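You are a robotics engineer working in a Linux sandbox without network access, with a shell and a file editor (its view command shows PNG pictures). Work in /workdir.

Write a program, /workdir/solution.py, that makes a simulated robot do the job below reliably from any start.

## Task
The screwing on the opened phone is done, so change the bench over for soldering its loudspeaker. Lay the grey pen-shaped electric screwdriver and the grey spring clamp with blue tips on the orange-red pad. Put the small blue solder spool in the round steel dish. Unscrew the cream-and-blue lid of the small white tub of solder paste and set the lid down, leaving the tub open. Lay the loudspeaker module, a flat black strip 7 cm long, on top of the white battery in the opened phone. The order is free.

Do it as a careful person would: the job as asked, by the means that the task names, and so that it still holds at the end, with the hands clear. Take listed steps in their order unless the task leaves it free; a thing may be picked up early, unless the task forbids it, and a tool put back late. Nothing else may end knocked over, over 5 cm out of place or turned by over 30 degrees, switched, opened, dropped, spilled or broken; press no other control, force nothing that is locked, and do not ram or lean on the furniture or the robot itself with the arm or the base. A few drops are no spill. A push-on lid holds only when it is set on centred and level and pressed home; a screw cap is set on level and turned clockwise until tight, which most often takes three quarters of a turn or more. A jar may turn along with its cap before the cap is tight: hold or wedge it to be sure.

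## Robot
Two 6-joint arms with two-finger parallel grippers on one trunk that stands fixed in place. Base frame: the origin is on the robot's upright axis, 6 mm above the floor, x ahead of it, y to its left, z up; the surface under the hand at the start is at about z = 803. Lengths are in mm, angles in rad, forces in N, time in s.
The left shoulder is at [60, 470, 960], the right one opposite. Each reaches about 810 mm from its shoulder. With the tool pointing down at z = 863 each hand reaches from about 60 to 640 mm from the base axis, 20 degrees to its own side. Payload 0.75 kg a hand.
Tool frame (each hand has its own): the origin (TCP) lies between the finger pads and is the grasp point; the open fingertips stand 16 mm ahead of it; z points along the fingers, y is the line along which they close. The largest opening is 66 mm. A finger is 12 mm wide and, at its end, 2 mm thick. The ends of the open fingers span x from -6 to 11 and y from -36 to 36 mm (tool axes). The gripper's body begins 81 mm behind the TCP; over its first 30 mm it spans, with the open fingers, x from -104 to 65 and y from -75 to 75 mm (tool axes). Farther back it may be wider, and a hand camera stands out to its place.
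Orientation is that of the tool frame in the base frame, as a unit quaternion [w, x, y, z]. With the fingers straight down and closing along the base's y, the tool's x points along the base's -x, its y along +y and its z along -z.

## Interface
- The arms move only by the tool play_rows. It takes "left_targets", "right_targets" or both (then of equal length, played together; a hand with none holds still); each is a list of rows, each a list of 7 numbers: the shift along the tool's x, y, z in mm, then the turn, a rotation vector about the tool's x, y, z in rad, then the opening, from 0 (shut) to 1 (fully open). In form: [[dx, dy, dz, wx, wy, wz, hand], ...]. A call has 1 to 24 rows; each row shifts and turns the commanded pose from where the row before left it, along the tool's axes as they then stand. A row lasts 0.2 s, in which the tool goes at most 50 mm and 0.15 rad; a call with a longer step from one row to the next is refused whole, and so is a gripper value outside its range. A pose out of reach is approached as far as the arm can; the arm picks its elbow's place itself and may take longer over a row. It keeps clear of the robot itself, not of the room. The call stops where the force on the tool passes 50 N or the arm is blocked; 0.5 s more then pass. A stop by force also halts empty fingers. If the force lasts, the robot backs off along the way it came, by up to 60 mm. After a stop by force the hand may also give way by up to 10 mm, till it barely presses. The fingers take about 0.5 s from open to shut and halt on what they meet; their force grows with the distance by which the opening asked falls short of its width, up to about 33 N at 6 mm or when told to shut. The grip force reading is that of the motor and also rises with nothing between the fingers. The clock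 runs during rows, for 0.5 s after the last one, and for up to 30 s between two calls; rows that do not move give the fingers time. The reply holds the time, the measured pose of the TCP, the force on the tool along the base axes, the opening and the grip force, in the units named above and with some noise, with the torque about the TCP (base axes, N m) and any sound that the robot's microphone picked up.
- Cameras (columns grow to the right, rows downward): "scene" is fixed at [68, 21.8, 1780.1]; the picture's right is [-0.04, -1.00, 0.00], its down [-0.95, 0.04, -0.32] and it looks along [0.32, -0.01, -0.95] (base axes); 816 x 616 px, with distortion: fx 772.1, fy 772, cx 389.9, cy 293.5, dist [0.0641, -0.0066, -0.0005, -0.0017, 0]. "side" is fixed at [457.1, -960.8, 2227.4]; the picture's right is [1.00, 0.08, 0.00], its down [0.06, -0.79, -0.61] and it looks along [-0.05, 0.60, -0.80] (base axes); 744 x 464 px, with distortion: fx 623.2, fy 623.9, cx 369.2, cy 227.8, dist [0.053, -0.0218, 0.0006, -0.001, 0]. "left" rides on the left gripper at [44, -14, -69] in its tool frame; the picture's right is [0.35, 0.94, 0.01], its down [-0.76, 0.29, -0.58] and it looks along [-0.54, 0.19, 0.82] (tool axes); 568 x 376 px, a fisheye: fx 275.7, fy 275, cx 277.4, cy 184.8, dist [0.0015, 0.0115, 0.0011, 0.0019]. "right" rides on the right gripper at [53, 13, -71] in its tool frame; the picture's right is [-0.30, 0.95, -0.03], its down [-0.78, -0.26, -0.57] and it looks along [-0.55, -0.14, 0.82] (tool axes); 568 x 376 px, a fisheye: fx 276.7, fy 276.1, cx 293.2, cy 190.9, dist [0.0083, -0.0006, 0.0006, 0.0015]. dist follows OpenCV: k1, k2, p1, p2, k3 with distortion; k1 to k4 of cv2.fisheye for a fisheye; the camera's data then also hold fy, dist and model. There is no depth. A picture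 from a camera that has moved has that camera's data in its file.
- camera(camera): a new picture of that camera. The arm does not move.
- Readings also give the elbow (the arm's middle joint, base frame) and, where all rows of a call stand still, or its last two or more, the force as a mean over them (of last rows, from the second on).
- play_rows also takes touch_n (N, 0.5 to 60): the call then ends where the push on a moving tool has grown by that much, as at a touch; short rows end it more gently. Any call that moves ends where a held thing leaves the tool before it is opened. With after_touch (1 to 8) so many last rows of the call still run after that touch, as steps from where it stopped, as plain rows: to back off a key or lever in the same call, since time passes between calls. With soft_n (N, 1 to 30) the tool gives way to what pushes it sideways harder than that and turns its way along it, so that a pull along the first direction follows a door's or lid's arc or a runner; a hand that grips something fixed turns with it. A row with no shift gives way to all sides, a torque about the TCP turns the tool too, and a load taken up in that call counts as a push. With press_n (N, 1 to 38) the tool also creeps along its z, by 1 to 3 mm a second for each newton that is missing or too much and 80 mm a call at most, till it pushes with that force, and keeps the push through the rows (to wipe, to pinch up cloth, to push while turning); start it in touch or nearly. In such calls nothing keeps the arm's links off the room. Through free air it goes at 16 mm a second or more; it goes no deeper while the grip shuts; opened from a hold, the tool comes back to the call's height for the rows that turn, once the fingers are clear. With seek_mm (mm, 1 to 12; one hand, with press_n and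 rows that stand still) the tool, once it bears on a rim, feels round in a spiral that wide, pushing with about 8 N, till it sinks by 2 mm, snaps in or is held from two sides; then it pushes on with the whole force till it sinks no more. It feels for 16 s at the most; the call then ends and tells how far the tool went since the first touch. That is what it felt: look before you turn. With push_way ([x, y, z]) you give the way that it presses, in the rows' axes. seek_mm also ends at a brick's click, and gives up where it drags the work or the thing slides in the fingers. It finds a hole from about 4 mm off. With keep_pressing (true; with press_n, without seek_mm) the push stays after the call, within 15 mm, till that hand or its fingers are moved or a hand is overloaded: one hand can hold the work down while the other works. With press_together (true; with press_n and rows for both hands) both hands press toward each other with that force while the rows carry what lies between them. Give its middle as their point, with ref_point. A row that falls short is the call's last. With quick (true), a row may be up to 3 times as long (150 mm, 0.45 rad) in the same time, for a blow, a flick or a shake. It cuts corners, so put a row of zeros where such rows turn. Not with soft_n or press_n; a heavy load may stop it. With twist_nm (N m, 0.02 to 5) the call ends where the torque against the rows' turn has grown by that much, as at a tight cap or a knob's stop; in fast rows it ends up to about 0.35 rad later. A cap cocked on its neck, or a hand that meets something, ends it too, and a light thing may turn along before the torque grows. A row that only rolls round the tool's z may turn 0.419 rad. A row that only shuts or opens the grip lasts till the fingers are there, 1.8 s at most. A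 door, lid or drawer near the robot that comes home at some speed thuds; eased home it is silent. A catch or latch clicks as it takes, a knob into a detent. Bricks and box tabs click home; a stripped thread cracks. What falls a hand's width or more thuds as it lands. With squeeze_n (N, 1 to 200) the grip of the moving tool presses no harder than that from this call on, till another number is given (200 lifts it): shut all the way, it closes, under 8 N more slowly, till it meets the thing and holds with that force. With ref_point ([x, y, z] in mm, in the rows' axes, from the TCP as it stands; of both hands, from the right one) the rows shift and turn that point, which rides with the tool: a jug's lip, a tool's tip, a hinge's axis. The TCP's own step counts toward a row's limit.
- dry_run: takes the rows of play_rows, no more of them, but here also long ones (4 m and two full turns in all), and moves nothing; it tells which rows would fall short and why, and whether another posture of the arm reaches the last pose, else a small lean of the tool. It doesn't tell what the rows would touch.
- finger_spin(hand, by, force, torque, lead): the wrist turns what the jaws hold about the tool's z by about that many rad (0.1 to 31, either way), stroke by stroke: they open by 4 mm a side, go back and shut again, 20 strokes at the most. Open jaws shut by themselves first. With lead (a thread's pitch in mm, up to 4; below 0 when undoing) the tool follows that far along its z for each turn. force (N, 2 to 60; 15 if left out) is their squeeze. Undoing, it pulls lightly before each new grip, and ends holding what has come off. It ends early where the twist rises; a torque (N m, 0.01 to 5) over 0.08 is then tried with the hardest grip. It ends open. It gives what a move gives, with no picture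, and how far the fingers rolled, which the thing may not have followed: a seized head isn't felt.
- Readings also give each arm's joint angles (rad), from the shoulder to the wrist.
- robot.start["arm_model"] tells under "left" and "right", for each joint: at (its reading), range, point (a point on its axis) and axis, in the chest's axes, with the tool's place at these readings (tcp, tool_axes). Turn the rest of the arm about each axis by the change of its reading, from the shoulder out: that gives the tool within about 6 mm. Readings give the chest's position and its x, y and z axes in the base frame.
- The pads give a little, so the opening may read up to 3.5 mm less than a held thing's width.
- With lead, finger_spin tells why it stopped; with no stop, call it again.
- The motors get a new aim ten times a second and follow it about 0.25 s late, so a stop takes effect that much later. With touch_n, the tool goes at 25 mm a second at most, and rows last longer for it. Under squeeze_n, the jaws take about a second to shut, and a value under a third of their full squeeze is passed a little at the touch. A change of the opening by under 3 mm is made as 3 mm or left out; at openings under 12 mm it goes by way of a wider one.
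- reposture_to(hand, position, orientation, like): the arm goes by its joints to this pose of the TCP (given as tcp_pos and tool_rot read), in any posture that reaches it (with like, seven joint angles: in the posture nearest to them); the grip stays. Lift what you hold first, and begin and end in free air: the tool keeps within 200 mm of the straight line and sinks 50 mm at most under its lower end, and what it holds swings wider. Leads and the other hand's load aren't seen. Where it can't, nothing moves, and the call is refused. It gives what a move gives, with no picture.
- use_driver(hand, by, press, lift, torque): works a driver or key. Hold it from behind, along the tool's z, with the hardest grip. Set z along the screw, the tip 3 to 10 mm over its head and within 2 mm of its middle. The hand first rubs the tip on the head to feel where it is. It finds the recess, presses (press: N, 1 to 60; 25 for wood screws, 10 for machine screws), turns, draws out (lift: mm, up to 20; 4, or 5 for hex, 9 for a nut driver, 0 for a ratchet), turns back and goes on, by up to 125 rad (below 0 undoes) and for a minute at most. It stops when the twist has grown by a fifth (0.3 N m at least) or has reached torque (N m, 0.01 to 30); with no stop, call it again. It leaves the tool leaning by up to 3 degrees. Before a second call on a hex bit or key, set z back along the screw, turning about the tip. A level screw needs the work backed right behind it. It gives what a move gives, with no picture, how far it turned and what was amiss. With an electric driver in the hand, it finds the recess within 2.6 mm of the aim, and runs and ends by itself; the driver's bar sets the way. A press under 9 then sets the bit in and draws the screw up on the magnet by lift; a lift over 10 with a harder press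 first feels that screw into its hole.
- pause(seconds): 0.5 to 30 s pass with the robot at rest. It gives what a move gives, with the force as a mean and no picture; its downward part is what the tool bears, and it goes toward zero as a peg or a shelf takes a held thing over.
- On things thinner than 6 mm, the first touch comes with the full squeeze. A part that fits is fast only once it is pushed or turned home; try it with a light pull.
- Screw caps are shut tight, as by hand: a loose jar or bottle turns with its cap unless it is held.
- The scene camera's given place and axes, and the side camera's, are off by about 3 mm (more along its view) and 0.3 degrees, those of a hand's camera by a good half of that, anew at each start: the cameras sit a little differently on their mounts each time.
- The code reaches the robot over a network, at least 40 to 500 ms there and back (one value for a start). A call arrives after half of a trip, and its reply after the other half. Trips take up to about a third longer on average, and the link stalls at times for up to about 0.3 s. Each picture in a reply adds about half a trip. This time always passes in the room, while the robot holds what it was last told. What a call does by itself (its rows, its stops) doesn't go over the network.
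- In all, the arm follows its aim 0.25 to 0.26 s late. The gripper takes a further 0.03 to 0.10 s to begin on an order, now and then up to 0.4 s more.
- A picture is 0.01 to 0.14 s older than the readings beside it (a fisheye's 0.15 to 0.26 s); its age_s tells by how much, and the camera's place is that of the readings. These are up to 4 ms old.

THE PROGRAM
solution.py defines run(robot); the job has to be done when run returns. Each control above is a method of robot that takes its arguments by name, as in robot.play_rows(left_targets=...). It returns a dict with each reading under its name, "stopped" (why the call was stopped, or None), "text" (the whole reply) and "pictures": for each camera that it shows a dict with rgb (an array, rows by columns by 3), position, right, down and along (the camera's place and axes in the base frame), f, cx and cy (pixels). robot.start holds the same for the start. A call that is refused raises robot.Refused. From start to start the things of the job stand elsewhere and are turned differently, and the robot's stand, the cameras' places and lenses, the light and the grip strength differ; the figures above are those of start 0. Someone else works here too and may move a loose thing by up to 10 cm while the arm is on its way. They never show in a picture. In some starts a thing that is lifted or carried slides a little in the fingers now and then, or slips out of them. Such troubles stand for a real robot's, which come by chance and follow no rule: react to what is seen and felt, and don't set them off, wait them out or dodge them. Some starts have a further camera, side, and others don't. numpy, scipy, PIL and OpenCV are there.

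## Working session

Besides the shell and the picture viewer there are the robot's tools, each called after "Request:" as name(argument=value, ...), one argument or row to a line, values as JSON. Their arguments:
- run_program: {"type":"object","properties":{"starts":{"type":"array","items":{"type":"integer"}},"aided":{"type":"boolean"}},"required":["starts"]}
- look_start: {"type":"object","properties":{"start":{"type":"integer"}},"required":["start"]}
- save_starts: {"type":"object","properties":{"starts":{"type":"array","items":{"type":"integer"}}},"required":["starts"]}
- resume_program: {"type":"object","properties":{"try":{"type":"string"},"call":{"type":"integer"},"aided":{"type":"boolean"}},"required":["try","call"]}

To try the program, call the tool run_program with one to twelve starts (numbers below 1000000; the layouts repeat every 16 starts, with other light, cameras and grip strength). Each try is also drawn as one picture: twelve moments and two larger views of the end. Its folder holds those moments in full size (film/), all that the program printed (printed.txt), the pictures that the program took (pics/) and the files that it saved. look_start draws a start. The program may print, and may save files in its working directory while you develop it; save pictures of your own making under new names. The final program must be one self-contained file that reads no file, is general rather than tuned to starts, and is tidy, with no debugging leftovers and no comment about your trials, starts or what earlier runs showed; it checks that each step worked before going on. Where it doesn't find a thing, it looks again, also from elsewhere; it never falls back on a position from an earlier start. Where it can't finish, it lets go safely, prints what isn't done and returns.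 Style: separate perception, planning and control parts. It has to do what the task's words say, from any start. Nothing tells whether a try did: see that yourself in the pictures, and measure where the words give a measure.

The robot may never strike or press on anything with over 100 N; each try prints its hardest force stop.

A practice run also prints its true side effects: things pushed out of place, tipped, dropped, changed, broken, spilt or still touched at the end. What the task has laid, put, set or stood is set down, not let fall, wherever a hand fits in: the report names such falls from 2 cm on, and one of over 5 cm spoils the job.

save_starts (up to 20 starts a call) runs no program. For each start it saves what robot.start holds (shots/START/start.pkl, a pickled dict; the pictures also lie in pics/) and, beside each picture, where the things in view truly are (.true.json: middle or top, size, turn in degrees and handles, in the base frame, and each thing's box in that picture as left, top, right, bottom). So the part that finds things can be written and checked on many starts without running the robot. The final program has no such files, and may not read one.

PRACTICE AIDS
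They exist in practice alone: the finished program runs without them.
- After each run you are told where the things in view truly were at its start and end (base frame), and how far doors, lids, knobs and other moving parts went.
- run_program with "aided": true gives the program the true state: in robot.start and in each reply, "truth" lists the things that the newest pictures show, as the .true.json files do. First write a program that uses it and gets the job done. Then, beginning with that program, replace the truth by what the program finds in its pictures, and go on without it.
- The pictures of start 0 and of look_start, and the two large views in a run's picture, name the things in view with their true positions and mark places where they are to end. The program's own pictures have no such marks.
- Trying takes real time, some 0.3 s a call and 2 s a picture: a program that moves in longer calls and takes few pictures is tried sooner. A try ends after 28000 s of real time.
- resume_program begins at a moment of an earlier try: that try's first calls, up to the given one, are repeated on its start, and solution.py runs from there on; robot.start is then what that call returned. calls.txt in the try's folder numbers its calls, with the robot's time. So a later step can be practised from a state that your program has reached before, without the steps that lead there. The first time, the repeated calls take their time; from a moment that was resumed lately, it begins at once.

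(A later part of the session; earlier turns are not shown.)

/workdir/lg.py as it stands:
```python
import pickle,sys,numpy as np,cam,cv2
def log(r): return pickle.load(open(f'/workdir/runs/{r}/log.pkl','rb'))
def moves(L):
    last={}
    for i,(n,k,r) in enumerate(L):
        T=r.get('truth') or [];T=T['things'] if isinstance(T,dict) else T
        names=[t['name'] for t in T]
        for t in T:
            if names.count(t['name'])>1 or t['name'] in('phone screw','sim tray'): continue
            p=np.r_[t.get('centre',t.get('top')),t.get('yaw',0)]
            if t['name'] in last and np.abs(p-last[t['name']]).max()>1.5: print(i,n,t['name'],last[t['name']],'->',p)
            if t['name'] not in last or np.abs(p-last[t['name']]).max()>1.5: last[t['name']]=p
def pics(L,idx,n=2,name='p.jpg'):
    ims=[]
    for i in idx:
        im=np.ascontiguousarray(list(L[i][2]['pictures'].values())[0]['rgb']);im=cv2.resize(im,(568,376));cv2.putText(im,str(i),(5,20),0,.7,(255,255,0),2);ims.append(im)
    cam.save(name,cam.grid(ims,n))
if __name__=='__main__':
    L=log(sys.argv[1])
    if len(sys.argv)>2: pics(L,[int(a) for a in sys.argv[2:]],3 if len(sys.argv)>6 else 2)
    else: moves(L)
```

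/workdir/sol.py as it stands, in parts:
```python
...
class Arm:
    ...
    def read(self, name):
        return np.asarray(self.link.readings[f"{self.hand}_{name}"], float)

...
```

Request:
run_program(
  starts=[1,7,2,15],
  aided=true,
)

```text
start 1: the program ran to its end; ended at 639 s after 244 calls; force stops 0; side effects: none; picture: runs/012_start1/film.png
truly, at the start (base frame, mm): electric screwdriver middle [338.0, -78.0, 783.0], turned -85.0 degrees; heat pad middle [472.0, -12.0, 789.0], turned -93.0 degrees; solder spool middle [302.0, 230.0, 787.0], turned 52.0 degrees; parts dish top [318.0, 340.0, 776.0], turned -105.0 degrees; solder paste tub middle [305.0, 172.0, 783.0], turned -96.0 degrees; loudspeaker module middle [315.0, 100.0, 776.0], turned -3.0 degrees; phone battery middle [283.0, 10.0, 781.0], turned -90.0 degrees; spring clamp middle [263.0, -216.0, 780.0], turned -3.0 degrees; red test probe middle [343.0, 93.0, 990.0], turned 101.0 degrees; focus knob middle [470.0, 135.0, 1114.0], turned to -0.0 degrees (shut -150.0, open 150.0); tighten button middle [339.0, -74.0, 793.0], slid to -0.0 (shut 0.0, open 1.0); loosen button middle [340.0, -90.0, 793.0], slid to -0.0 (shut 0.0, open 1.0); microscope head middle [386.0, 99.0, 1114.0], slid to -0.0 (shut -20.0, open 20.0); flat screwdriver middle [414.0, 323.0, 799.0], turned -89.0 degrees; heat-shrink sleeve middle [413.0, -97.0, 795.0], turned -132.0 degrees; screwdriver bit middle [331.0, 5.0, 784.0], turned to 0.0 degrees (shut 0.0, open 360.0)
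truly, at the end (base frame, mm): electric screwdriver middle [468.0, -13.0, 799.0], turned -140.0 degrees; heat pad middle [472.0, -12.0, 789.0], turned -93.0 degrees; solder spool middle [311.0, 336.0, 791.0], turned 79.0 degrees; parts dish top [316.0, 339.0, 776.0], turned -106.0 degrees; solder paste tub middle [304.0, 172.0, 783.0], turned -96.0 degrees; loudspeaker module middle [351.0, 104.0, 776.0], turned 16.0 degrees; phone battery middle [283.0, 10.0, 781.0], turned -90.0 degrees; spring clamp middle [488.0, -47.0, 796.0], turned 39.0 degrees; 9 V battery middle [376.0, -554.0, 799.0], turned -93.0 degrees; pliers arm middle [363.0, -472.0, 778.0], turned to 0.0 degrees (shut 0.0, open 28.0); orange pliers middle [358.0, -461.0, 778.0], turned -7.0 degrees; spray trigger middle [252.0, -412.0, 784.0], turned to -0.0 degrees (shut 0.0, open 22.0); alcohol sprayer middle [268.0, -369.0, 788.0], turned 0.0 degrees; parts dish middle [316.0, 339.0, 784.0], turned -106.0 degrees; large USB connector middle [440.0, -430.0, 778.0], turned -22.0 degrees; cotton bud middle [240.0, -339.0, 776.0], turned -70.0 degrees
truly, parts that move: focus knob turns from -150 (shut) to 150 (open) degrees: -0 at the start, -0 to -0 on the way, -0 at the end; tighten button slides from 0 (shut) to 1 (open) mm: -0 at the start, -0 to -0 on the way, -0 at the end; loosen button slides from 0 (shut) to 1 (open) mm: -0 at the start, -0 to -0 on the way, -0 at the end; microscope head slides from -20 (shut) to 20 (open) mm: -0 at the start, -0 to -0 on the way, -0 at the end; screwdriver bit turns from 0 (shut) to 360 (open) degrees: 0 at the start, 0 to 0 on the way, 0 at the end; pliers arm turns from 0 (shut) to 28 (open) degrees: 0 at the start, 0 to 0 on the way, 0 at the end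; spray trigger turns from 0 (shut) to 22 (open) degrees: -0 at the start, -0 to -0 on the way, -0 at the end; sprung jaw slides from 0 (shut) to 15 (open) mm: -0 at the start, -0 to -0 on the way, -0 at the end
Trying to lay the loudspeaker on the battery: the left hand missed the loudspeaker.
Trying to lay the loudspeaker on the battery: no hand has room to move the loudspeaker.
Trying to lay the loudspeaker on the battery: no hand has room to move the loudspeaker.
Trying to lay the loudspeaker on the battery: no hand has room to move the loudspeaker.
Trying to lay the loudspeaker on the battery: no hand has room to move the loudspeaker.
Trying to lay the loudspeaker on the battery: no hand has room to move the loudspeaker.
Not done: lay the loudspeaker on the battery.

start 7: the program ran to its end; ended at 945 s after 303 calls; force stops 0; side effects: none; picture: runs/012_start7/film.png
truly, at the start (base frame, mm): electric screwdriver middle [388.0, -50.0, 717.0], turned -76.0 degrees; heat pad middle [499.0, 28.0, 723.0], turned -84.0 degrees; solder spool middle [322.0, 142.0, 721.0], turned -167.0 degrees; parts dish top [297.0, 327.0, 711.0], turned -81.0 degrees; solder paste tub middle [304.0, 203.0, 717.0], turned -95.0 degrees; loudspeaker module middle [342.0, 107.0, 710.0], turned 6.0 degrees; phone battery middle [326.0, 21.0, 715.0], turned -80.0 degrees; spring clamp middle [339.0, -182.0, 714.0], turned 2.0 degrees; focus knob middle [477.0, 161.0, 1020.0], turned to -0.0 degrees (shut -150.0, open 150.0); red test probe middle [368.0, 104.0, 907.0], turned 107.0 degrees; microscope head middle [406.0, 116.0, 1020.0], slid to -0.0 (shut -19.0, open 19.0); flat screwdriver middle [400.0, 323.0, 732.0], turned -80.0 degrees; red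 jumper lead middle [449.0, 364.0, 715.0]; tin lid middle [479.0, 355.0, 710.0], turned -69.0 degrees; red pliers middle [487.0, 407.0, 712.0], turned -134.0 degrees; pliers arm middle [476.0, 411.0, 712.0], turned to -0.0 degrees (shut 0.0, open 28.0)
truly, at the end (base frame, mm): electric screwdriver middle [505.0, -23.0, 731.0], turned -119.0 degrees; heat pad middle [499.0, 28.0, 723.0], turned -84.0 degrees; solder spool middle [303.0, 316.0, 725.0], turned -136.0 degrees; parts dish top [299.0, 325.0, 711.0], turned -82.0 degrees; solder paste tub middle [306.0, 204.0, 717.0], turned -95.0 degrees; loudspeaker module middle [325.0, 21.0, 719.0], turned 104.0 degrees; phone battery middle [324.0, 21.0, 715.0], turned -80.0 degrees; spring clamp middle [474.0, 10.0, 730.0], turned -110.0 degrees; spray trigger middle [360.0, -365.0, 719.0], turned to -0.0 degrees (shut 0.0, open 22.0); alcohol sprayer middle [369.0, -324.0, 723.0], turned 8.0 degrees; parts dish middle [299.0, 325.0, 718.0], turned -82.0 degrees; 9 V battery middle [491.0, -471.0, 731.0], turned -69.0 degrees; pliers arm middle [467.0, -403.0, 712.0], turned to -0.0 degrees (shut 0.0, open 28.0); orange pliers middle [461.0, -394.0, 712.0], turned 2.0 degrees; button middle [501.0, -619.0, 759.0], slid to -0.0 (shut 0.0, open 1.0); red jumper lead middle [449.0, 364.0, 715.0]
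truly, parts that move: focus knob turns from -150 (shut) to 150 (open) degrees: -0 at the start, -0 to -0 on the way, -0 at the end; microscope head slides from -19 (shut) to 19 (open) mm: -0 at the start, -0 to -0 on the way, -0 at the end; pliers arm turns from 0 (shut) to 28 (open) degrees: -0 at the start, -0 to -0 on the way, -0 at the end; loosen button slides from 0 (shut) to 1 (open) mm: -0 at the start, -0 to -0 on the way, -0 at the end; tighten button slides from 0 (shut) to 1 (open) mm: -0 at the start, -0 to -0 on the way, -0 at the end; spray trigger turns from 0 (shut) to 22 (open) degrees: -0 at the start, -0 to -0 on the way, -0 at the end; pliers arm turns from 0 (shut) to 28 (open) degrees: -0 at the start, -0 to -0 on the way, -0 at the end; button slides from 0 (shut) to 1 (open) mm: -0 at the start, -0 to -0 on the way, -0 at the end
Trying to lay the loudspeaker on the battery: no hand has room to move the loudspeaker.
Trying to lay the loudspeaker on the battery: no hand has room to move the loudspeaker.
Trying to lay the loudspeaker on the battery: no hand has room to move the loudspeaker.
Trying to lay the loudspeaker on the battery: no hand has room to move the loudspeaker.
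Trying to lay the loudspeaker on the battery: no hand has room to move the loudspeaker.
Not done: lay the loudspeaker on the battery.

start 2: the program ran to its end; ended at 3478 s after 992 calls; force stops 0; side effects: none; picture: runs/012_start2/film.png
truly, at the start (base frame, mm): electric screwdriver middle [372.0, -131.0, 749.0], turned -79.0 degrees; heat pad middle [492.0, -55.0, 755.0], turned -87.0 degrees; solder spool middle [315.0, 94.0, 753.0], turned 77.0 degrees; parts dish top [301.0, 259.0, 742.0], turned -79.0 degrees; solder paste tub middle [301.0, 140.0, 749.0], turned -81.0 degrees; loudspeaker module middle [332.0, 34.0, 742.0], turned 3.0 degrees; phone battery middle [312.0, -53.0, 747.0], turned -83.0 degrees; spring clamp middle [315.0, -264.0, 746.0], turned -1.0 degrees; red test probe middle [360.0, 31.0, 946.0], turned 113.0 degrees; focus knob middle [475.0, 83.0, 1064.0], turned to -0.0 degrees (shut -150.0, open 150.0); microscope head middle [400.0, 41.0, 1064.0], slid to -0.0 (shut -19.0, open 19.0); flat screwdriver middle [404.0, 256.0, 765.0], turned -83.0 degrees; sprung jaw middle [408.0, 210.0, 752.0], slid to -0.0 (shut 0.0, open 14.0); loosen button middle [375.0, -143.0, 758.0], slid to -0.0 (shut 0.0, open 1.0); hex bolt middle [386.0, 150.0, 746.0], turned -79.0 degrees; tighten button middle [372.0, -127.0, 758.0], slid to -0.0 (shut 0.0, open 1.0)
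truly, at the end (base frame, mm): electric screwdriver middle [495.0, -112.0, 765.0], turned -129.0 degrees; heat pad middle [492.0, -55.0, 755.0], turned -87.0 degrees; solder spool middle [296.0, 250.0, 757.0], turned 127.0 degrees; parts dish top [302.0, 256.0, 742.0], turned -76.0 degrees; solder paste tub middle [299.0, 109.0, 749.0], turned -66.0 degrees; loudspeaker module middle [363.0, 27.0, 742.0], turned -11.0 degrees; phone battery middle [312.0, -53.0, 747.0], turned -83.0 degrees; spring clamp middle [457.0, -80.0, 765.0], turned 31.0 degrees; spray trigger middle [327.0, -455.0, 751.0], turned to -0.0 degrees (shut 0.0, open 22.0); alcohol sprayer middle [339.0, -413.0, 756.0], turned 5.0 degrees; long driver bit middle [301.0, -363.0, 742.0], turned -33.0 degrees; pliers arm middle [436.0, -501.0, 745.0], turned to -0.0 degrees (shut 0.0, open 28.0); orange pliers middle [430.0, -491.0, 744.0], turned -1.0 degrees; cotton bud middle [320.0, -352.0, 742.0], turned -25.0 degrees; white cable middle [425.0, -375.0, 745.0]; 9 V battery middle [470.0, -580.0, 764.0], turned -93.0 degrees
truly, parts that move: focus knob turns from -150 (shut) to 150 (open) degrees: -0 at the start, -0 to -0 on the way, -0 at the end; microscope head slides from -19 (shut) to 19 (open) mm: -0 at the start, -0 to -0 on the way, -0 at the end; sprung jaw slides from 0 (shut) to 14 (open) mm: -0 at the start, -0 to -0 on the way, -0 at the end; loosen button slides from 0 (shut) to 1 (open) mm: -0 at the start, -0 to -0 on the way, -0 at the end; tighten button slides from 0 (shut) to 1 (open) mm: -0 at the start, -0 to -0 on the way, -0 at the end; spray trigger turns from 0 (shut) to 22 (open) degrees: -0 at the start, -0 to -0 on the way, -0 at the end; pliers arm turns from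 0 (shut) to 28 (open) degrees: -0 at the start, -0 to -0 on the way, -0 at the end; clamp arm turns from 0 (shut) to 26 (open) degrees: -0 at the start, -0 to -0 on the way, -0 at the end
Trying to lay the clamp on the pad: the right arm stopped: stopped in row 8 (right hand): the held thing left the tool; the commanded pose is now the measured one.
Trying to lay the clamp on the pad: the clamp was not found.
Trying to lay the clamp on the pad: the clamp was not found.
Trying to open the tub and set its lid down: the hands have no room to open the tub.
Trying to open the tub and set its lid down: the hands have no room to open the tub.
Trying to open the tub and set its lid down: the hands have no room to open the tub.
Trying to lay the loudspeaker on the battery: the right hand missed the loudspeaker.
Trying to lay the loudspeaker on the battery: the loudspeaker is not where it seemed to be.
Trying to lay the loudspeaker on the battery: the loudspeaker is not where it seemed to be.
Trying to lay the clamp on the pad: the clamp was not found.
Trying to lay the clamp on the pad: the clamp was not found.
Trying to lay the clamp on the pad: the clamp was not found.
Trying to open the tub and set its lid down: the left hand missed the tub.
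Trying to lay the loudspeaker on the battery: the loudspeaker is not where it seemed to be.
Trying to lay the loudspeaker on the battery: the loudspeaker is not where it seemed to be.
Trying to lay the loudspeaker on the battery: the loudspeaker is not where it seemed to be.
Not done: lay the clamp on the pad; lay the loudspeaker on the battery.

start 15: the program ran to its end; ended at 821 s after 301 calls; force stops 0; side effects: none; picture: runs/012_start15/film.png
truly, at the start (base frame, mm): electric screwdriver middle [337.0, -93.0, 757.0], turned -81.0 degrees; heat pad middle [458.0, -22.0, 763.0], turned -88.0 degrees; solder spool middle [268.0, 174.0, 761.0], turned -86.0 degrees; parts dish top [290.0, 304.0, 750.0], turned -96.0 degrees; solder paste tub middle [259.0, 95.0, 757.0], turned -70.0 degrees; loudspeaker module middle [302.0, 73.0, 750.0], turned 2.0 degrees; phone battery middle [279.0, -14.0, 756.0], turned -84.0 degrees; spring clamp middle [275.0, -225.0, 754.0], turned -3.0 degrees; focus knob middle [446.0, 117.0, 1071.0], turned to -0.0 degrees (shut -150.0, open 150.0); microscope head middle [369.0, 78.0, 1071.0], slid to -0.0 (shut -19.0, open 19.0); red test probe middle [329.0, 68.0, 954.0], turned 98.0 degrees; heat-shrink sleeve middle [409.0, -106.0, 768.0], turned -127.0 degrees; loosen button middle [339.0, -105.0, 766.0], slid to -0.0 (shut 0.0, open 1.0); tighten button middle [337.0, -90.0, 767.0], slid to -0.0 (shut 0.0, open 1.0); small USB connector middle [403.0, -216.0, 758.0], turned 90.0 degrees; tweezers leg middle [482.0, -105.0, 767.0], turned to -0.0 degrees (shut 0.0, open 4.0)
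truly, at the end (base frame, mm): electric screwdriver middle [455.0, -29.0, 773.0], turned -130.0 degrees; heat pad middle [458.0, -22.0, 763.0], turned -88.0 degrees; solder spool middle [301.0, 302.0, 764.0], turned -94.0 degrees; parts dish top [293.0, 303.0, 750.0], turned -95.0 degrees; solder paste tub middle [253.0, 96.0, 757.0], turned -71.0 degrees; loudspeaker module middle [278.0, -12.0, 759.0], turned 103.0 degrees; phone battery middle [277.0, -13.0, 756.0], turned -84.0 degrees; spring clamp middle [497.0, -50.0, 769.0], turned -130.0 degrees; spray trigger middle [281.0, -416.0, 760.0], turned to -0.0 degrees (shut 0.0, open 22.0); 9 V battery middle [413.0, -535.0, 772.0], turned -68.0 degrees; pliers arm middle [388.0, -464.0, 752.0], turned to 0.0 degrees (shut 0.0, open 28.0); alcohol sprayer middle [294.0, -375.0, 764.0], turned 4.0 degrees; orange pliers middle [383.0, -455.0, 752.0], turned -3.0 degrees; large USB connector middle [449.0, -435.0, 752.0], turned -11.0 degrees; white cable middle [391.0, -343.0, 756.0]; parts dish middle [293.0, 303.0, 757.0], turned -95.0 degrees
truly, parts that move: focus knob turns from -150 (shut) to 150 (open) degrees: -0 at the start, -0 to -0 on the way, -0 at the end; microscope head slides from -19 (shut) to 19 (open) mm: -0 at the start, -0 to -0 on the way, -0 at the end; loosen button slides from 0 (shut) to 1 (open) mm: -0 at the start, -0 to -0 on the way, -0 at the end; tighten button slides from 0 (shut) to 1 (open) mm: -0 at the start, -0 to -0 on the way, -0 at the end; tweezers leg turns from 0 (shut) to 4 (open) degrees: -0 at the start, -0 to -0 on the way, -0 at the end; spray trigger turns from 0 (shut) to 22 (open) degrees: -0 at the start, -0 to -0 on the way, -0 at the end; pliers arm turns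 from 0 (shut) to 28 (open) degrees: 0 at the start, 0 to 0 on the way, 0 at the end; clamp arm turns from 0 (shut) to 26 (open) degrees: -0 at the start, -0 to -0 on the way, -0 at the end
Trying to lay the loudspeaker on the battery: no hand has room to move the loudspeaker.
Trying to lay the loudspeaker on the battery: no hand has room to move the loudspeaker.
Trying to lay the loudspeaker on the battery: no hand has room to move the loudspeaker.
Trying to lay the loudspeaker on the battery: no hand has room to move the loudspeaker.
Trying to lay the loudspeaker on the battery: no hand has room to move the loudspeaker.
Not done: lay the loudspeaker on the battery.
```

```bash
cd /workdir && cat > sp.sh <<'E'
# sp.sh RUN PATTERN N : N trace lines from first match, without go lines
grep -v "  go \|locate microscope\|locate pad\| add " runs/$1/trace.txt | grep -m1 -B${4:-1} -A$3 "$2" | cut -c1-135 | sed 's/np.float64//;s/array//'
E
for s in 1 2; do sh sp.sh 012_start$s "approach louds" 4; python3 lg.py 012_start$s | grep louds | head -3; done;  for s in 7 15; do sh sp.sh 012_start$s "approach louds" 14; done
```

```text
161  locate loudspeaker ['l'] (([319.5,  99.6, 778.1]), 357, 0.979, 0.77) 0.3s
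161 approach loudspeaker left cost 55 [-15.7  -0.   -1.6] yaw -3 pitch 16 goal [286.8  10.  787.5]
163  move l 1 [297.3 101.1 800.1] miss [ 0.4 -0.1 -0.9] 0.7 F [ 2.3 -3.8  6.4] w 26.0
164  move l 1 [303.6 101.4 776.7] miss [-0.3  0.9  0.2] 0.5 F [-9.  13.7 11.3] w 25.5
166 TROUBLE the left hand missed the loudspeaker
168  move l 1 [293.1  97.6 824.6] miss [ 1.6 -2.3 -0.6] 0.6 F [ 5.1 -8.4 -8.2] w 9.9
165 play_rows loudspeaker module [315. 100. 776.  -3.] -> [315.  98. 776.  -1.]
166 play_rows loudspeaker module [315.  98. 776.  -1.] -> [351. 104. 776.  16.]
472  locate loudspeaker ['r'] (([330.9,  34.4, 744.9]), 1, 0.962, 0.78) 0.4s
472 approach loudspeaker right cost 77 [0.  0.  0.2] yaw 165 pitch 40 goal [311.5 -54.2 753.2]
476  move r 1 [311.8  39.1 769.3] miss [0.4 0.  0.3] 0.4 F [ 3.1 16.4 -9.2] w 25.9
477  move r 1 [331.9  34.5 745.8] miss [1.  0.1 0.7] 0.3 F [ -7.1 -21.    7.3] w 25.9
479 TROUBLE the right hand missed the loudspeaker
481  move r 2 [314.9  49.6 791.8] miss [ 2.5 -0.7  0. ] 0.5 F [ -3.7 -24.8   3.1] w 10.1
478 play_rows loudspeaker module [332.  34. 742.   3.] -> [333.  35. 742.  -1.]
479 play_rows loudspeaker module [333.  35. 742.  -1.] -> [363.  27. 742. -11.]
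177  locate loudspeaker ['l'] (([345.6, 103.5, 710.5]), 6, 0.884, 0.61) 0.3s
177 approach loudspeaker left cost 112 [-19.4   0.   -2.3] yaw 9 pitch 4 goal [328.9  18.1 718.4]
180  move l 1 [326.2 100.7 723.1] miss [ 1.  -0.6 -1. ] 0.5 F [ -1.4   2.1 -10.1] w 23.0
181  move l 1 [326.8 101.6 708.9] miss [0.5 0.  0.7] 0.4 F [-7.  10.2  7. ] w 23.0
183  grip ((15.026904184755253), 12, 'loudspeaker') 11.8 12.1 [327.2 101.5 708.9]
184  move l 1 [327.2 103.2 722.8] miss [ 1.1  1.9 -2. ] 0.4 F [  8.9 -12.4 -11.2] w 11.8
184 take 
185  move l 2 [331.    0.4 730.2] miss [ 0.5  0.7 -1.6] 0.7 F [-11.6  24.2   4.4] w 11.8
187  locate phone ['l'] (([329.5,  18.3, 709.3]), 280, 0.873, 0.43) 0.6s
190  move l 1 [334.8  -3.7 755.6] miss [ 1.2  1.4 -1.5] 0.3 F [-1.   1.6 -7.6] w 22.7
191 set_down 
193  locate loudspeaker ['l'] None 0.5s
193  locate loudspeaker ['l'] None 0.6s
196  move l 3 [299.4 480.1 999.5] miss [-0.6  0.1 -0.5] 0.5 F [ 1.8 -1.1 -9.9] w 66.0
197  locate loudspeaker ['s'] (([327.6,  20. , 718.1]), 104, 0.884, 0.43) 0.9s
199  move l 3 [286.4   4.7 816. ] miss [-0.5 -0.  -1.5] 0.4 F [ 1.7 -5.3  5.3] w 66.0
175  locate loudspeaker ['l'] (([301.7,  73.6, 751.9]), 1, 0.935, 0.7) 0.3s
175 approach loudspeaker left cost 126 [-15.   -0.   -2.5] yaw 9 pitch 4 goal [276.  -12.5 760.6]
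178  move l 2 [286.4  73.2 765. ] miss [ 0.7 -0.1 -1.3] 0.3 F [-7.2 16.1  3.8] w 25.1
179  move l 1 [287.1  72.3 750.1] miss [ 0.3 -1.2  0.6] 0.4 F [ 0.6 -3.3  5.9] w 24.9
181  grip ((15.887652357630934), 12, 'loudspeaker') 13.1 11.4 [287.2  72.2 749.9]
183  move l 1 [287.3  71.9 766.8] miss [ 1.3 -0.   0. ] 0.5 F [-1.   3.2 -9.8] w 12.9
183 take 
184  move l 2 [279.4 -27.8 773.8] miss [ 2.2 -0.7  0.2] 0.6 F [-11.3  27.1   1.6] w 13.1
186  locate phone ['l'] None 0.6s
186  locate phone ['l'] None 0.7s
189  move l 1 [279.  -30.4 798.7] miss [-1.6 -0.4 -0.4] 0.5 F [ 0.2  1.1 -9.1] w 23.9
190 set_down 
192  locate loudspeaker ['l'] None 0.5s
192  locate loudspeaker ['l'] None 0.6s
194  move l 2 [ 302.4  479.7 1000.3] miss [ 2.4 -0.3  0.3] 0.4 F [-11.   -1.8  -8.1] w 65.7
195  locate loudspeaker ['s'] (([275.4,  -9.8, 760.3]), 102, 0.901, 0.42) 0.9s
```

```bash
cd /workdir && grep -n "^16[3-6]" runs/012_start1/calls.txt | cut -c1-200; cat > solution.py <<'E'
import numpy as np
from scipy.spatial.transform import Rotation as Ro
def run(robot):
    h='left';r=robot.start;q=r[h+'_tool_rot'];R=Ro.from_quat([*q[1:],q[0]]).as_matrix();w=r[h+'_gripper_width']
    def play(dz,w,n=1,**k):
        d=list(R.T@[0,0,dz/n]);r=robot.play_rows(**{h+'_targets':[d+[0,0,0,w/66]]*n+[[0]*6+[w/66]]*3},**k)
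        T=r['truth'];T=T['things'] if isinstance(T,dict) else T
        print(dz,w,k,r[h+'_tcp_pos'][2],r[h+'_mean force'][2],r[h+'_gripper_width'],r[h+'_grip_force'],[(t['centre'],t['yaw']) for t in T if 'louds' in t['name']],r['stopped'])
    print(r[h+'_tcp_pos'],w)
    for i in range(3): play(-2,w)
    for w in (22,18.5,15,11.8,8.6,5.4): play(0,w,squeeze_n=6)
    for f in (6,12,20,200): play(0,0,squeeze_n=f)
    play(25,0,5)
E
```

```text
163:163 413.3 s play_rows
164:164 415.5 s play_rows
165:165 417.2 s play_rows
166:166 419.0 s play_rows
```

Request:
resume_program(
  try="012_start1",
  call=164,
  aided=true,
)

```text
start 1: the program ran to its end; ended at 464 s after 14 calls; force stops 0; side effects: the hand isn't clear of speaker box; picture: runs/013_start1/film.png
truly, at the start (base frame, mm): electric screwdriver middle [338.0, -78.0, 783.0], turned -85.0 degrees; heat pad middle [472.0, -12.0, 789.0], turned -93.0 degrees; solder spool middle [302.0, 230.0, 787.0], turned 52.0 degrees; parts dish top [318.0, 340.0, 776.0], turned -105.0 degrees; solder paste tub middle [305.0, 172.0, 783.0], turned -96.0 degrees; loudspeaker module middle [315.0, 100.0, 776.0], turned -3.0 degrees; phone battery middle [283.0, 10.0, 781.0], turned -90.0 degrees; spring clamp middle [263.0, -216.0, 780.0], turned -3.0 degrees; red test probe middle [343.0, 93.0, 990.0], turned 101.0 degrees; focus knob middle [470.0, 135.0, 1114.0], turned to -0.0 degrees (shut -150.0, open 150.0); tighten button middle [339.0, -74.0, 793.0], slid to -0.0 (shut 0.0, open 1.0); loosen button middle [340.0, -90.0, 793.0], slid to -0.0 (shut 0.0, open 1.0); microscope head middle [386.0, 99.0, 1114.0], slid to -0.0 (shut -20.0, open 20.0); flat screwdriver middle [414.0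, 323.0, 799.0], turned -89.0 degrees; heat-shrink sleeve middle [413.0, -97.0, 795.0], turned -132.0 degrees; screwdriver bit middle [331.0, 5.0, 784.0], turned to 0.0 degrees (shut 0.0, open 360.0)
truly, at the end (base frame, mm): electric screwdriver middle [468.0, -13.0, 799.0], turned -140.0 degrees; heat pad middle [472.0, -12.0, 789.0], turned -93.0 degrees; solder spool middle [311.0, 336.0, 791.0], turned 79.0 degrees; parts dish top [316.0, 339.0, 776.0], turned -106.0 degrees; solder paste tub middle [304.0, 172.0, 783.0], turned -96.0 degrees; loudspeaker module middle [344.0, 89.0, 776.0], turned -2.0 degrees; phone battery middle [283.0, 10.0, 781.0], turned -90.0 degrees; spring clamp middle [488.0, -47.0, 796.0], turned 39.0 degrees; small circuit board middle [344.0, 148.0, 775.0], turned -40.0 degrees; sim tray middle [372.0, 65.0, 784.0], turned 16.0 degrees; plastic washer middle [349.0, 198.0, 775.0], turned -81.0 degrees; opened phone middle [283.0, -4.0, 781.0], turned -89.0 degrees; shield can middle [401.0, 48.0, 791.0], turned -61.0 degrees; padded envelope middle [287.0, -23.0, 775.0], turned -104.0 degrees; hex bolt middle [367.0, 214.0, 780.0], turned -68.0 degrees; wire offcut middle [357.0, 224.0, 775.0], turned -138.0 degrees
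truly, parts that move: focus knob turns from -150 (shut) to 150 (open) degrees: -0 at the start, -0 to -0 on the way, -0 at the end; tighten button slides from 0 (shut) to 1 (open) mm: -0 at the start, -0 to -0 on the way, -0 at the end; loosen button slides from 0 (shut) to 1 (open) mm: -0 at the start, -0 to -0 on the way, -0 at the end; microscope head slides from -20 (shut) to 20 (open) mm: -0 at the start, -0 to -0 on the way, -0 at the end; screwdriver bit turns from 0 (shut) to 360 (open) degrees: 0 at the start, 0 to 0 on the way, 0 at the end; pliers arm turns from 0 (shut) to 28 (open) degrees: 0 at the start, 0 to 0 on the way, 0 at the end; spray trigger turns from 0 (shut) to 22 (open) degrees: -0 at the start, -0 to -0 on the way, -0 at the end; sprung jaw slides from 0 (shut) to 15 (open) mm: -0 at the start, -0 to -0 on the way, -0 at the end
[295.3, 103.7, 790.3] 25.5
-2 25.5 {} 790.3 16.39 24.8 0.1 [([315.0, 100.0, 776.0], -3.0)] None
-2 25.5 {} 790.3 18.3 24.8 0.1 [([315.0, 100.0, 776.0], -3.0)] None
-2 25.5 {} 790.4 23.73 24.2 0.1 [([315.0, 100.0, 776.0], -3.0)] None
0 22 {'squeeze_n': 6} 790.5 22.65 22.8 5.2 [([315.0, 100.0, 776.0], -3.0)] None
0 18.5 {'squeeze_n': 6} 790.3 21.96 22.3 5.1 [([315.0, 100.0, 776.0], -3.0)] None
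0 15 {'squeeze_n': 6} 790.3 21.68 22.3 4.5 [([315.0, 100.0, 776.0], -3.0)] None
0 11.8 {'squeeze_n': 6} 790.3 21.85 22.3 4.4 [([315.0, 100.0, 776.0], -3.0)] None
0 8.6 {'squeeze_n': 6} 790.3 21.77 22.3 3.8 [([315.0, 100.0, 776.0], -3.0)] None
0 5.4 {'squeeze_n': 6} 790.3 21.86 22.3 4.7 [([315.0, 100.0, 776.0], -3.0)] None
0 0 {'squeeze_n': 6} 790.3 21.95 22.3 3.7 [([315.0, 100.0, 776.0], -3.0)] None
0 0 {'squeeze_n': 12} 790.3 21.5 21.9 10.0 [([315.0, 100.0, 776.0], -3.0)] None
0 0 {'squeeze_n': 20} 790.3 22.35 6.2 11.4 [([341.0, 92.0, 776.0], -7.0)] None
0 0 {'squeeze_n': 200} 790.3 17.38 0.0 24.6 [([344.0, 89.0, 776.0], -2.0)] None
25 0 {} 790.7 -9.7 0.0 23.9 [([344.0, 89.0, 776.0], -2.0)] None
```

```bash
cd /workdir && python3 - <<'E'
s=open('solution.py').read();i=s.index('    for i in range(3)')
open('exp_head.py','w').write(s[:i])
open('solution.py','w').write(s[:i]+'''    play(8,w,2)
    for w in (22,18.5,15,11.8,8.6): play(0,w,squeeze_n=4)
    for f in (4,7): play(0,0,squeeze_n=f)
    play(25,0,5)
    for f in (7,12,20,200): play(0,0,squeeze_n=f)
''')
E
```

```text
(no output)
```

Request:
resume_program(
  try="012_start1",
  call=164,
  aided=true,
)

```text
start 1: the program crashed; ended at 429 s after 9 calls; force stops 0; side effects: the hand isn't clear of speaker box; picture: runs/014_start1/film.png
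truly, at the start (base frame, mm): electric screwdriver middle [338.0, -78.0, 783.0], turned -85.0 degrees; heat pad middle [472.0, -12.0, 789.0], turned -93.0 degrees; solder spool middle [302.0, 230.0, 787.0], turned 52.0 degrees; parts dish top [318.0, 340.0, 776.0], turned -105.0 degrees; solder paste tub middle [305.0, 172.0, 783.0], turned -96.0 degrees; loudspeaker module middle [315.0, 100.0, 776.0], turned -3.0 degrees; phone battery middle [283.0, 10.0, 781.0], turned -90.0 degrees; spring clamp middle [263.0, -216.0, 780.0], turned -3.0 degrees; red test probe middle [343.0, 93.0, 990.0], turned 101.0 degrees; focus knob middle [470.0, 135.0, 1114.0], turned to -0.0 degrees (shut -150.0, open 150.0); tighten button middle [339.0, -74.0, 793.0], slid to -0.0 (shut 0.0, open 1.0); loosen button middle [340.0, -90.0, 793.0], slid to -0.0 (shut 0.0, open 1.0); microscope head middle [386.0, 99.0, 1114.0], slid to -0.0 (shut -20.0, open 20.0); flat screwdriver middle [414.0, 323.0, 799.0], turned -89.0 degrees; heat-shrink sleeve middle [413.0, -97.0, 795.0], turned -132.0 degrees; screwdriver bit middle [331.0, 5.0, 784.0], turned to 0.0 degrees (shut 0.0, open 360.0)
truly, at the end (base frame, mm): electric screwdriver middle [468.0, -13.0, 799.0], turned -140.0 degrees; heat pad middle [472.0, -12.0, 789.0], turned -93.0 degrees; solder spool middle [311.0, 336.0, 791.0], turned 79.0 degrees; parts dish top [316.0, 339.0, 776.0], turned -106.0 degrees; solder paste tub middle [304.0, 172.0, 783.0], turned -96.0 degrees; loudspeaker module middle [315.0, 101.0, 776.0], turned -4.0 degrees; phone battery middle [283.0, 10.0, 781.0], turned -90.0 degrees; spring clamp middle [488.0, -47.0, 796.0], turned 39.0 degrees; small circuit board middle [344.0, 148.0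, 775.0], turned -40.0 degrees; sim tray middle [372.0, 65.0, 784.0], turned 16.0 degrees; plastic washer middle [349.0, 198.0, 775.0], turned -81.0 degrees; opened phone middle [283.0, -4.0, 781.0], turned -89.0 degrees; shield can middle [401.0, 48.0, 791.0], turned -61.0 degrees; padded envelope middle [287.0, -23.0, 775.0], turned -104.0 degrees; hex bolt middle [367.0, 214.0, 780.0], turned -68.0 degrees; wire offcut middle [357.0, 224.0, 775.0], turned -138.0 degrees
truly, parts that move: focus knob turns from -150 (shut) to 150 (open) degrees: -0 at the start, -0 to -0 on the way, -0 at the end; tighten button slides from 0 (shut) to 1 (open) mm: -0 at the start, -0 to -0 on the way, -0 at the end; loosen button slides from 0 (shut) to 1 (open) mm: -0 at the start, -0 to -0 on the way, -0 at the end; microscope head slides from -20 (shut) to 20 (open) mm: -0 at the start, -0 to -0 on the way, -0 at the end; screwdriver bit turns from 0 (shut) to 360 (open) degrees: 0 at the start, 0 to 0 on the way, 0 at the end
[295.3, 103.7, 790.3] 25.5
8 25.5 {} 790.5 -0.6 26.0 0.0 [([315.0, 100.0, 776.0], -3.0)] None
0 22 {'squeeze_n': 4} 792.5 1.08 23.0 0.1 [([315.0, 100.0, 776.0], -3.0)] None
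0 18.5 {'squeeze_n': 4} 792.5 1.64 19.1 0.0 [([315.0, 100.0, 776.0], -3.0)] None
0 15 {'squeeze_n': 4} 792.7 1.28 15.0 0.0 [([315.0, 99.0, 776.0], -3.0)] None
0 11.8 {'squeeze_n': 4} 793.2 1.63 12.7 5.9 [([315.0, 99.0, 776.0], -3.0)] None
0 8.6 {'squeeze_n': 4} 793.2 1.34 12.7 5.5 [([315.0, 99.0, 776.0], -3.0)] None
0 0 {'squeeze_n': 4} 793.2 1.74 12.7 5.5 [([315.0, 99.0, 776.0], -3.0)] None
0 0 {'squeeze_n': 7} 793.2 1.53 12.7 5.0 [([315.0, 99.0, 776.0], -3.0)] None
Traceback (most recent call last):
  File "solution.py", line 13, in run
    play(25,0,5)
    ~~~~^^^^^^^^
  File "solution.py", line 8, in play
    print(dz,w,k,r[h+'_tcp_pos'][2],r[h+'_mean force'][2],r[h+'_gripper_width'],r[h+'_grip_force'],[(t['centre'],t['yaw']) for t in T if 'louds' in t['name']],r['stopped'])
                                    ~^^^^^^^^^^^^^^^^^
KeyError: 'left_mean force'
```

```bash
cd /workdir && sed -i "s/_mean force/_force/" solution.py exp_head.py; sed -i "s/play(8,w,2)/play(3,w,1)/" solution.py
```

```text
(no output)
```

Request:
resume_program(
  try="012_start1",
  call=164,
  aided=true,
)

```text
start 1: the program ran to its end; ended at 434 s after 13 calls; force stops 0; side effects: the hand isn't clear of speaker box; picture: runs/015_start1/film.png
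truly, at the start (base frame, mm): electric screwdriver middle [338.0, -78.0, 783.0], turned -85.0 degrees; heat pad middle [472.0, -12.0, 789.0], turned -93.0 degrees; solder spool middle [302.0, 230.0, 787.0], turned 52.0 degrees; parts dish top [318.0, 340.0, 776.0], turned -105.0 degrees; solder paste tub middle [305.0, 172.0, 783.0], turned -96.0 degrees; loudspeaker module middle [315.0, 100.0, 776.0], turned -3.0 degrees; phone battery middle [283.0, 10.0, 781.0], turned -90.0 degrees; spring clamp middle [263.0, -216.0, 780.0], turned -3.0 degrees; red test probe middle [343.0, 93.0, 990.0], turned 101.0 degrees; focus knob middle [470.0, 135.0, 1114.0], turned to -0.0 degrees (shut -150.0, open 150.0); tighten button middle [339.0, -74.0, 793.0], slid to -0.0 (shut 0.0, open 1.0); loosen button middle [340.0, -90.0, 793.0], slid to -0.0 (shut 0.0, open 1.0); microscope head middle [386.0, 99.0, 1114.0], slid to -0.0 (shut -20.0, open 20.0); flat screwdriver middle [414.0, 323.0, 799.0], turned -89.0 degrees; heat-shrink sleeve middle [413.0, -97.0, 795.0], turned -132.0 degrees; screwdriver bit middle [331.0, 5.0, 784.0], turned to 0.0 degrees (shut 0.0, open 360.0)
truly, at the end (base frame, mm): electric screwdriver middle [468.0, -13.0, 799.0], turned -140.0 degrees; heat pad middle [472.0, -12.0, 789.0], turned -93.0 degrees; solder spool middle [311.0, 336.0, 791.0], turned 79.0 degrees; parts dish top [316.0, 339.0, 776.0], turned -106.0 degrees; solder paste tub middle [304.0, 172.0, 783.0], turned -96.0 degrees; loudspeaker module middle [343.0, 96.0, 776.0], turned -2.0 degrees; phone battery middle [283.0, 10.0, 781.0], turned -90.0 degrees; spring clamp middle [488.0, -47.0, 796.0], turned 39.0 degrees; small circuit board middle [344.0, 148.0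, 775.0], turned -40.0 degrees; sim tray middle [372.0, 65.0, 784.0], turned 16.0 degrees; plastic washer middle [349.0, 198.0, 775.0], turned -81.0 degrees; opened phone middle [283.0, -4.0, 781.0], turned -89.0 degrees; shield can middle [401.0, 48.0, 791.0], turned -61.0 degrees; padded envelope middle [287.0, -23.0, 775.0], turned -104.0 degrees; hex bolt middle [367.0, 214.0, 780.0], turned -68.0 degrees; wire offcut middle [357.0, 224.0, 775.0], turned -138.0 degrees
truly, parts that move: focus knob turns from -150 (shut) to 150 (open) degrees: -0 at the start, -0 to -0 on the way, -0 at the end; tighten button slides from 0 (shut) to 1 (open) mm: -0 at the start, -0 to -0 on the way, -0 at the end; loosen button slides from 0 (shut) to 1 (open) mm: -0 at the start, -0 to -0 on the way, -0 at the end; microscope head slides from -20 (shut) to 20 (open) mm: -0 at the start, -0 to -0 on the way, -0 at the end; screwdriver bit turns from 0 (shut) to 360 (open) degrees: 0 at the start, 0 to 0 on the way, 0 at the end
[295.3, 103.7, 790.3] 25.5
3 25.5 {} 790.3 7.2 25.5 0.0 [([315.0, 100.0, 776.0], -3.0)] None
0 22 {'squeeze_n': 4} 790.3 2.6 22.5 0.0 [([315.0, 100.0, 776.0], -3.0)] None
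0 18.5 {'squeeze_n': 4} 790.3 2.8 18.4 0.1 [([315.0, 99.0, 776.0], -2.0)] None
0 15 {'squeeze_n': 4} 790.2 3.6 14.5 0.0 [([318.0, 96.0, 776.0], -6.0)] None
0 11.8 {'squeeze_n': 4} 790.2 3.6 10.6 0.4 [([342.0, 96.0, 776.0], -2.0)] None
0 8.6 {'squeeze_n': 4} 790.4 3.3 9.0 0.2 [([343.0, 96.0, 776.0], -2.0)] None
0 0 {'squeeze_n': 4} 790.3 4.6 0.0 25.7 [([343.0, 96.0, 776.0], -2.0)] None
0 0 {'squeeze_n': 7} 790.3 3.8 0.0 25.8 [([343.0, 96.0, 776.0], -2.0)] None
25 0 {} 799.0 -10.1 0.0 26.1 [([343.0, 96.0, 776.0], -2.0)] None
0 0 {'squeeze_n': 7} 799.0 -10.6 0.0 25.5 [([343.0, 96.0, 776.0], -2.0)] None
0 0 {'squeeze_n': 12} 799.0 -10.1 0.0 25.9 [([343.0, 96.0, 776.0], -2.0)] None
0 0 {'squeeze_n': 20} 799.0 -9.8 0.0 25.4 [([343.0, 96.0, 776.0], -2.0)] None
0 0 {'squeeze_n': 200} 799.0 -9.2 0.0 25.3 [([343.0, 96.0, 776.0], -2.0)] None
```

```bash
cd /workdir && ls && wc -l src/*.py
```

```text
build.py
cam.py
dev_a.py
dev_rec.py
dev_survey.py
dev_trace.py
ed.py
exp_head.py
kin.py
lg.py
mk.sh
mock.py
pics
runs
shots
sol.py
solution.py
sp.sh
src
start0
t1.py
t10.py
t11.py
t12.py
t13.py
t14.py
t15.py
t16.py
t17.py
t18.py
t19.py
t2.py
t20.py
t21.py
t22.py
t23.py
t24.py
t25.py
t26.py
t27.py
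t28.py
t29.py
t3.py
t30.py
t31.py
t4.py
t5.py
t6.py
t7.py
t8.py
t9.py
v
  145 src/a_geometry.py
  108 src/b_views.py
  299 src/c_calibration.py
  237 src/d_things.py
  140 src/dd_bench.py
  152 src/e_space.py
  331 src/f_plans.py
  145 src/g_control.py
  232 src/h_station.py
  179 src/i_job.py
 1968 total
```

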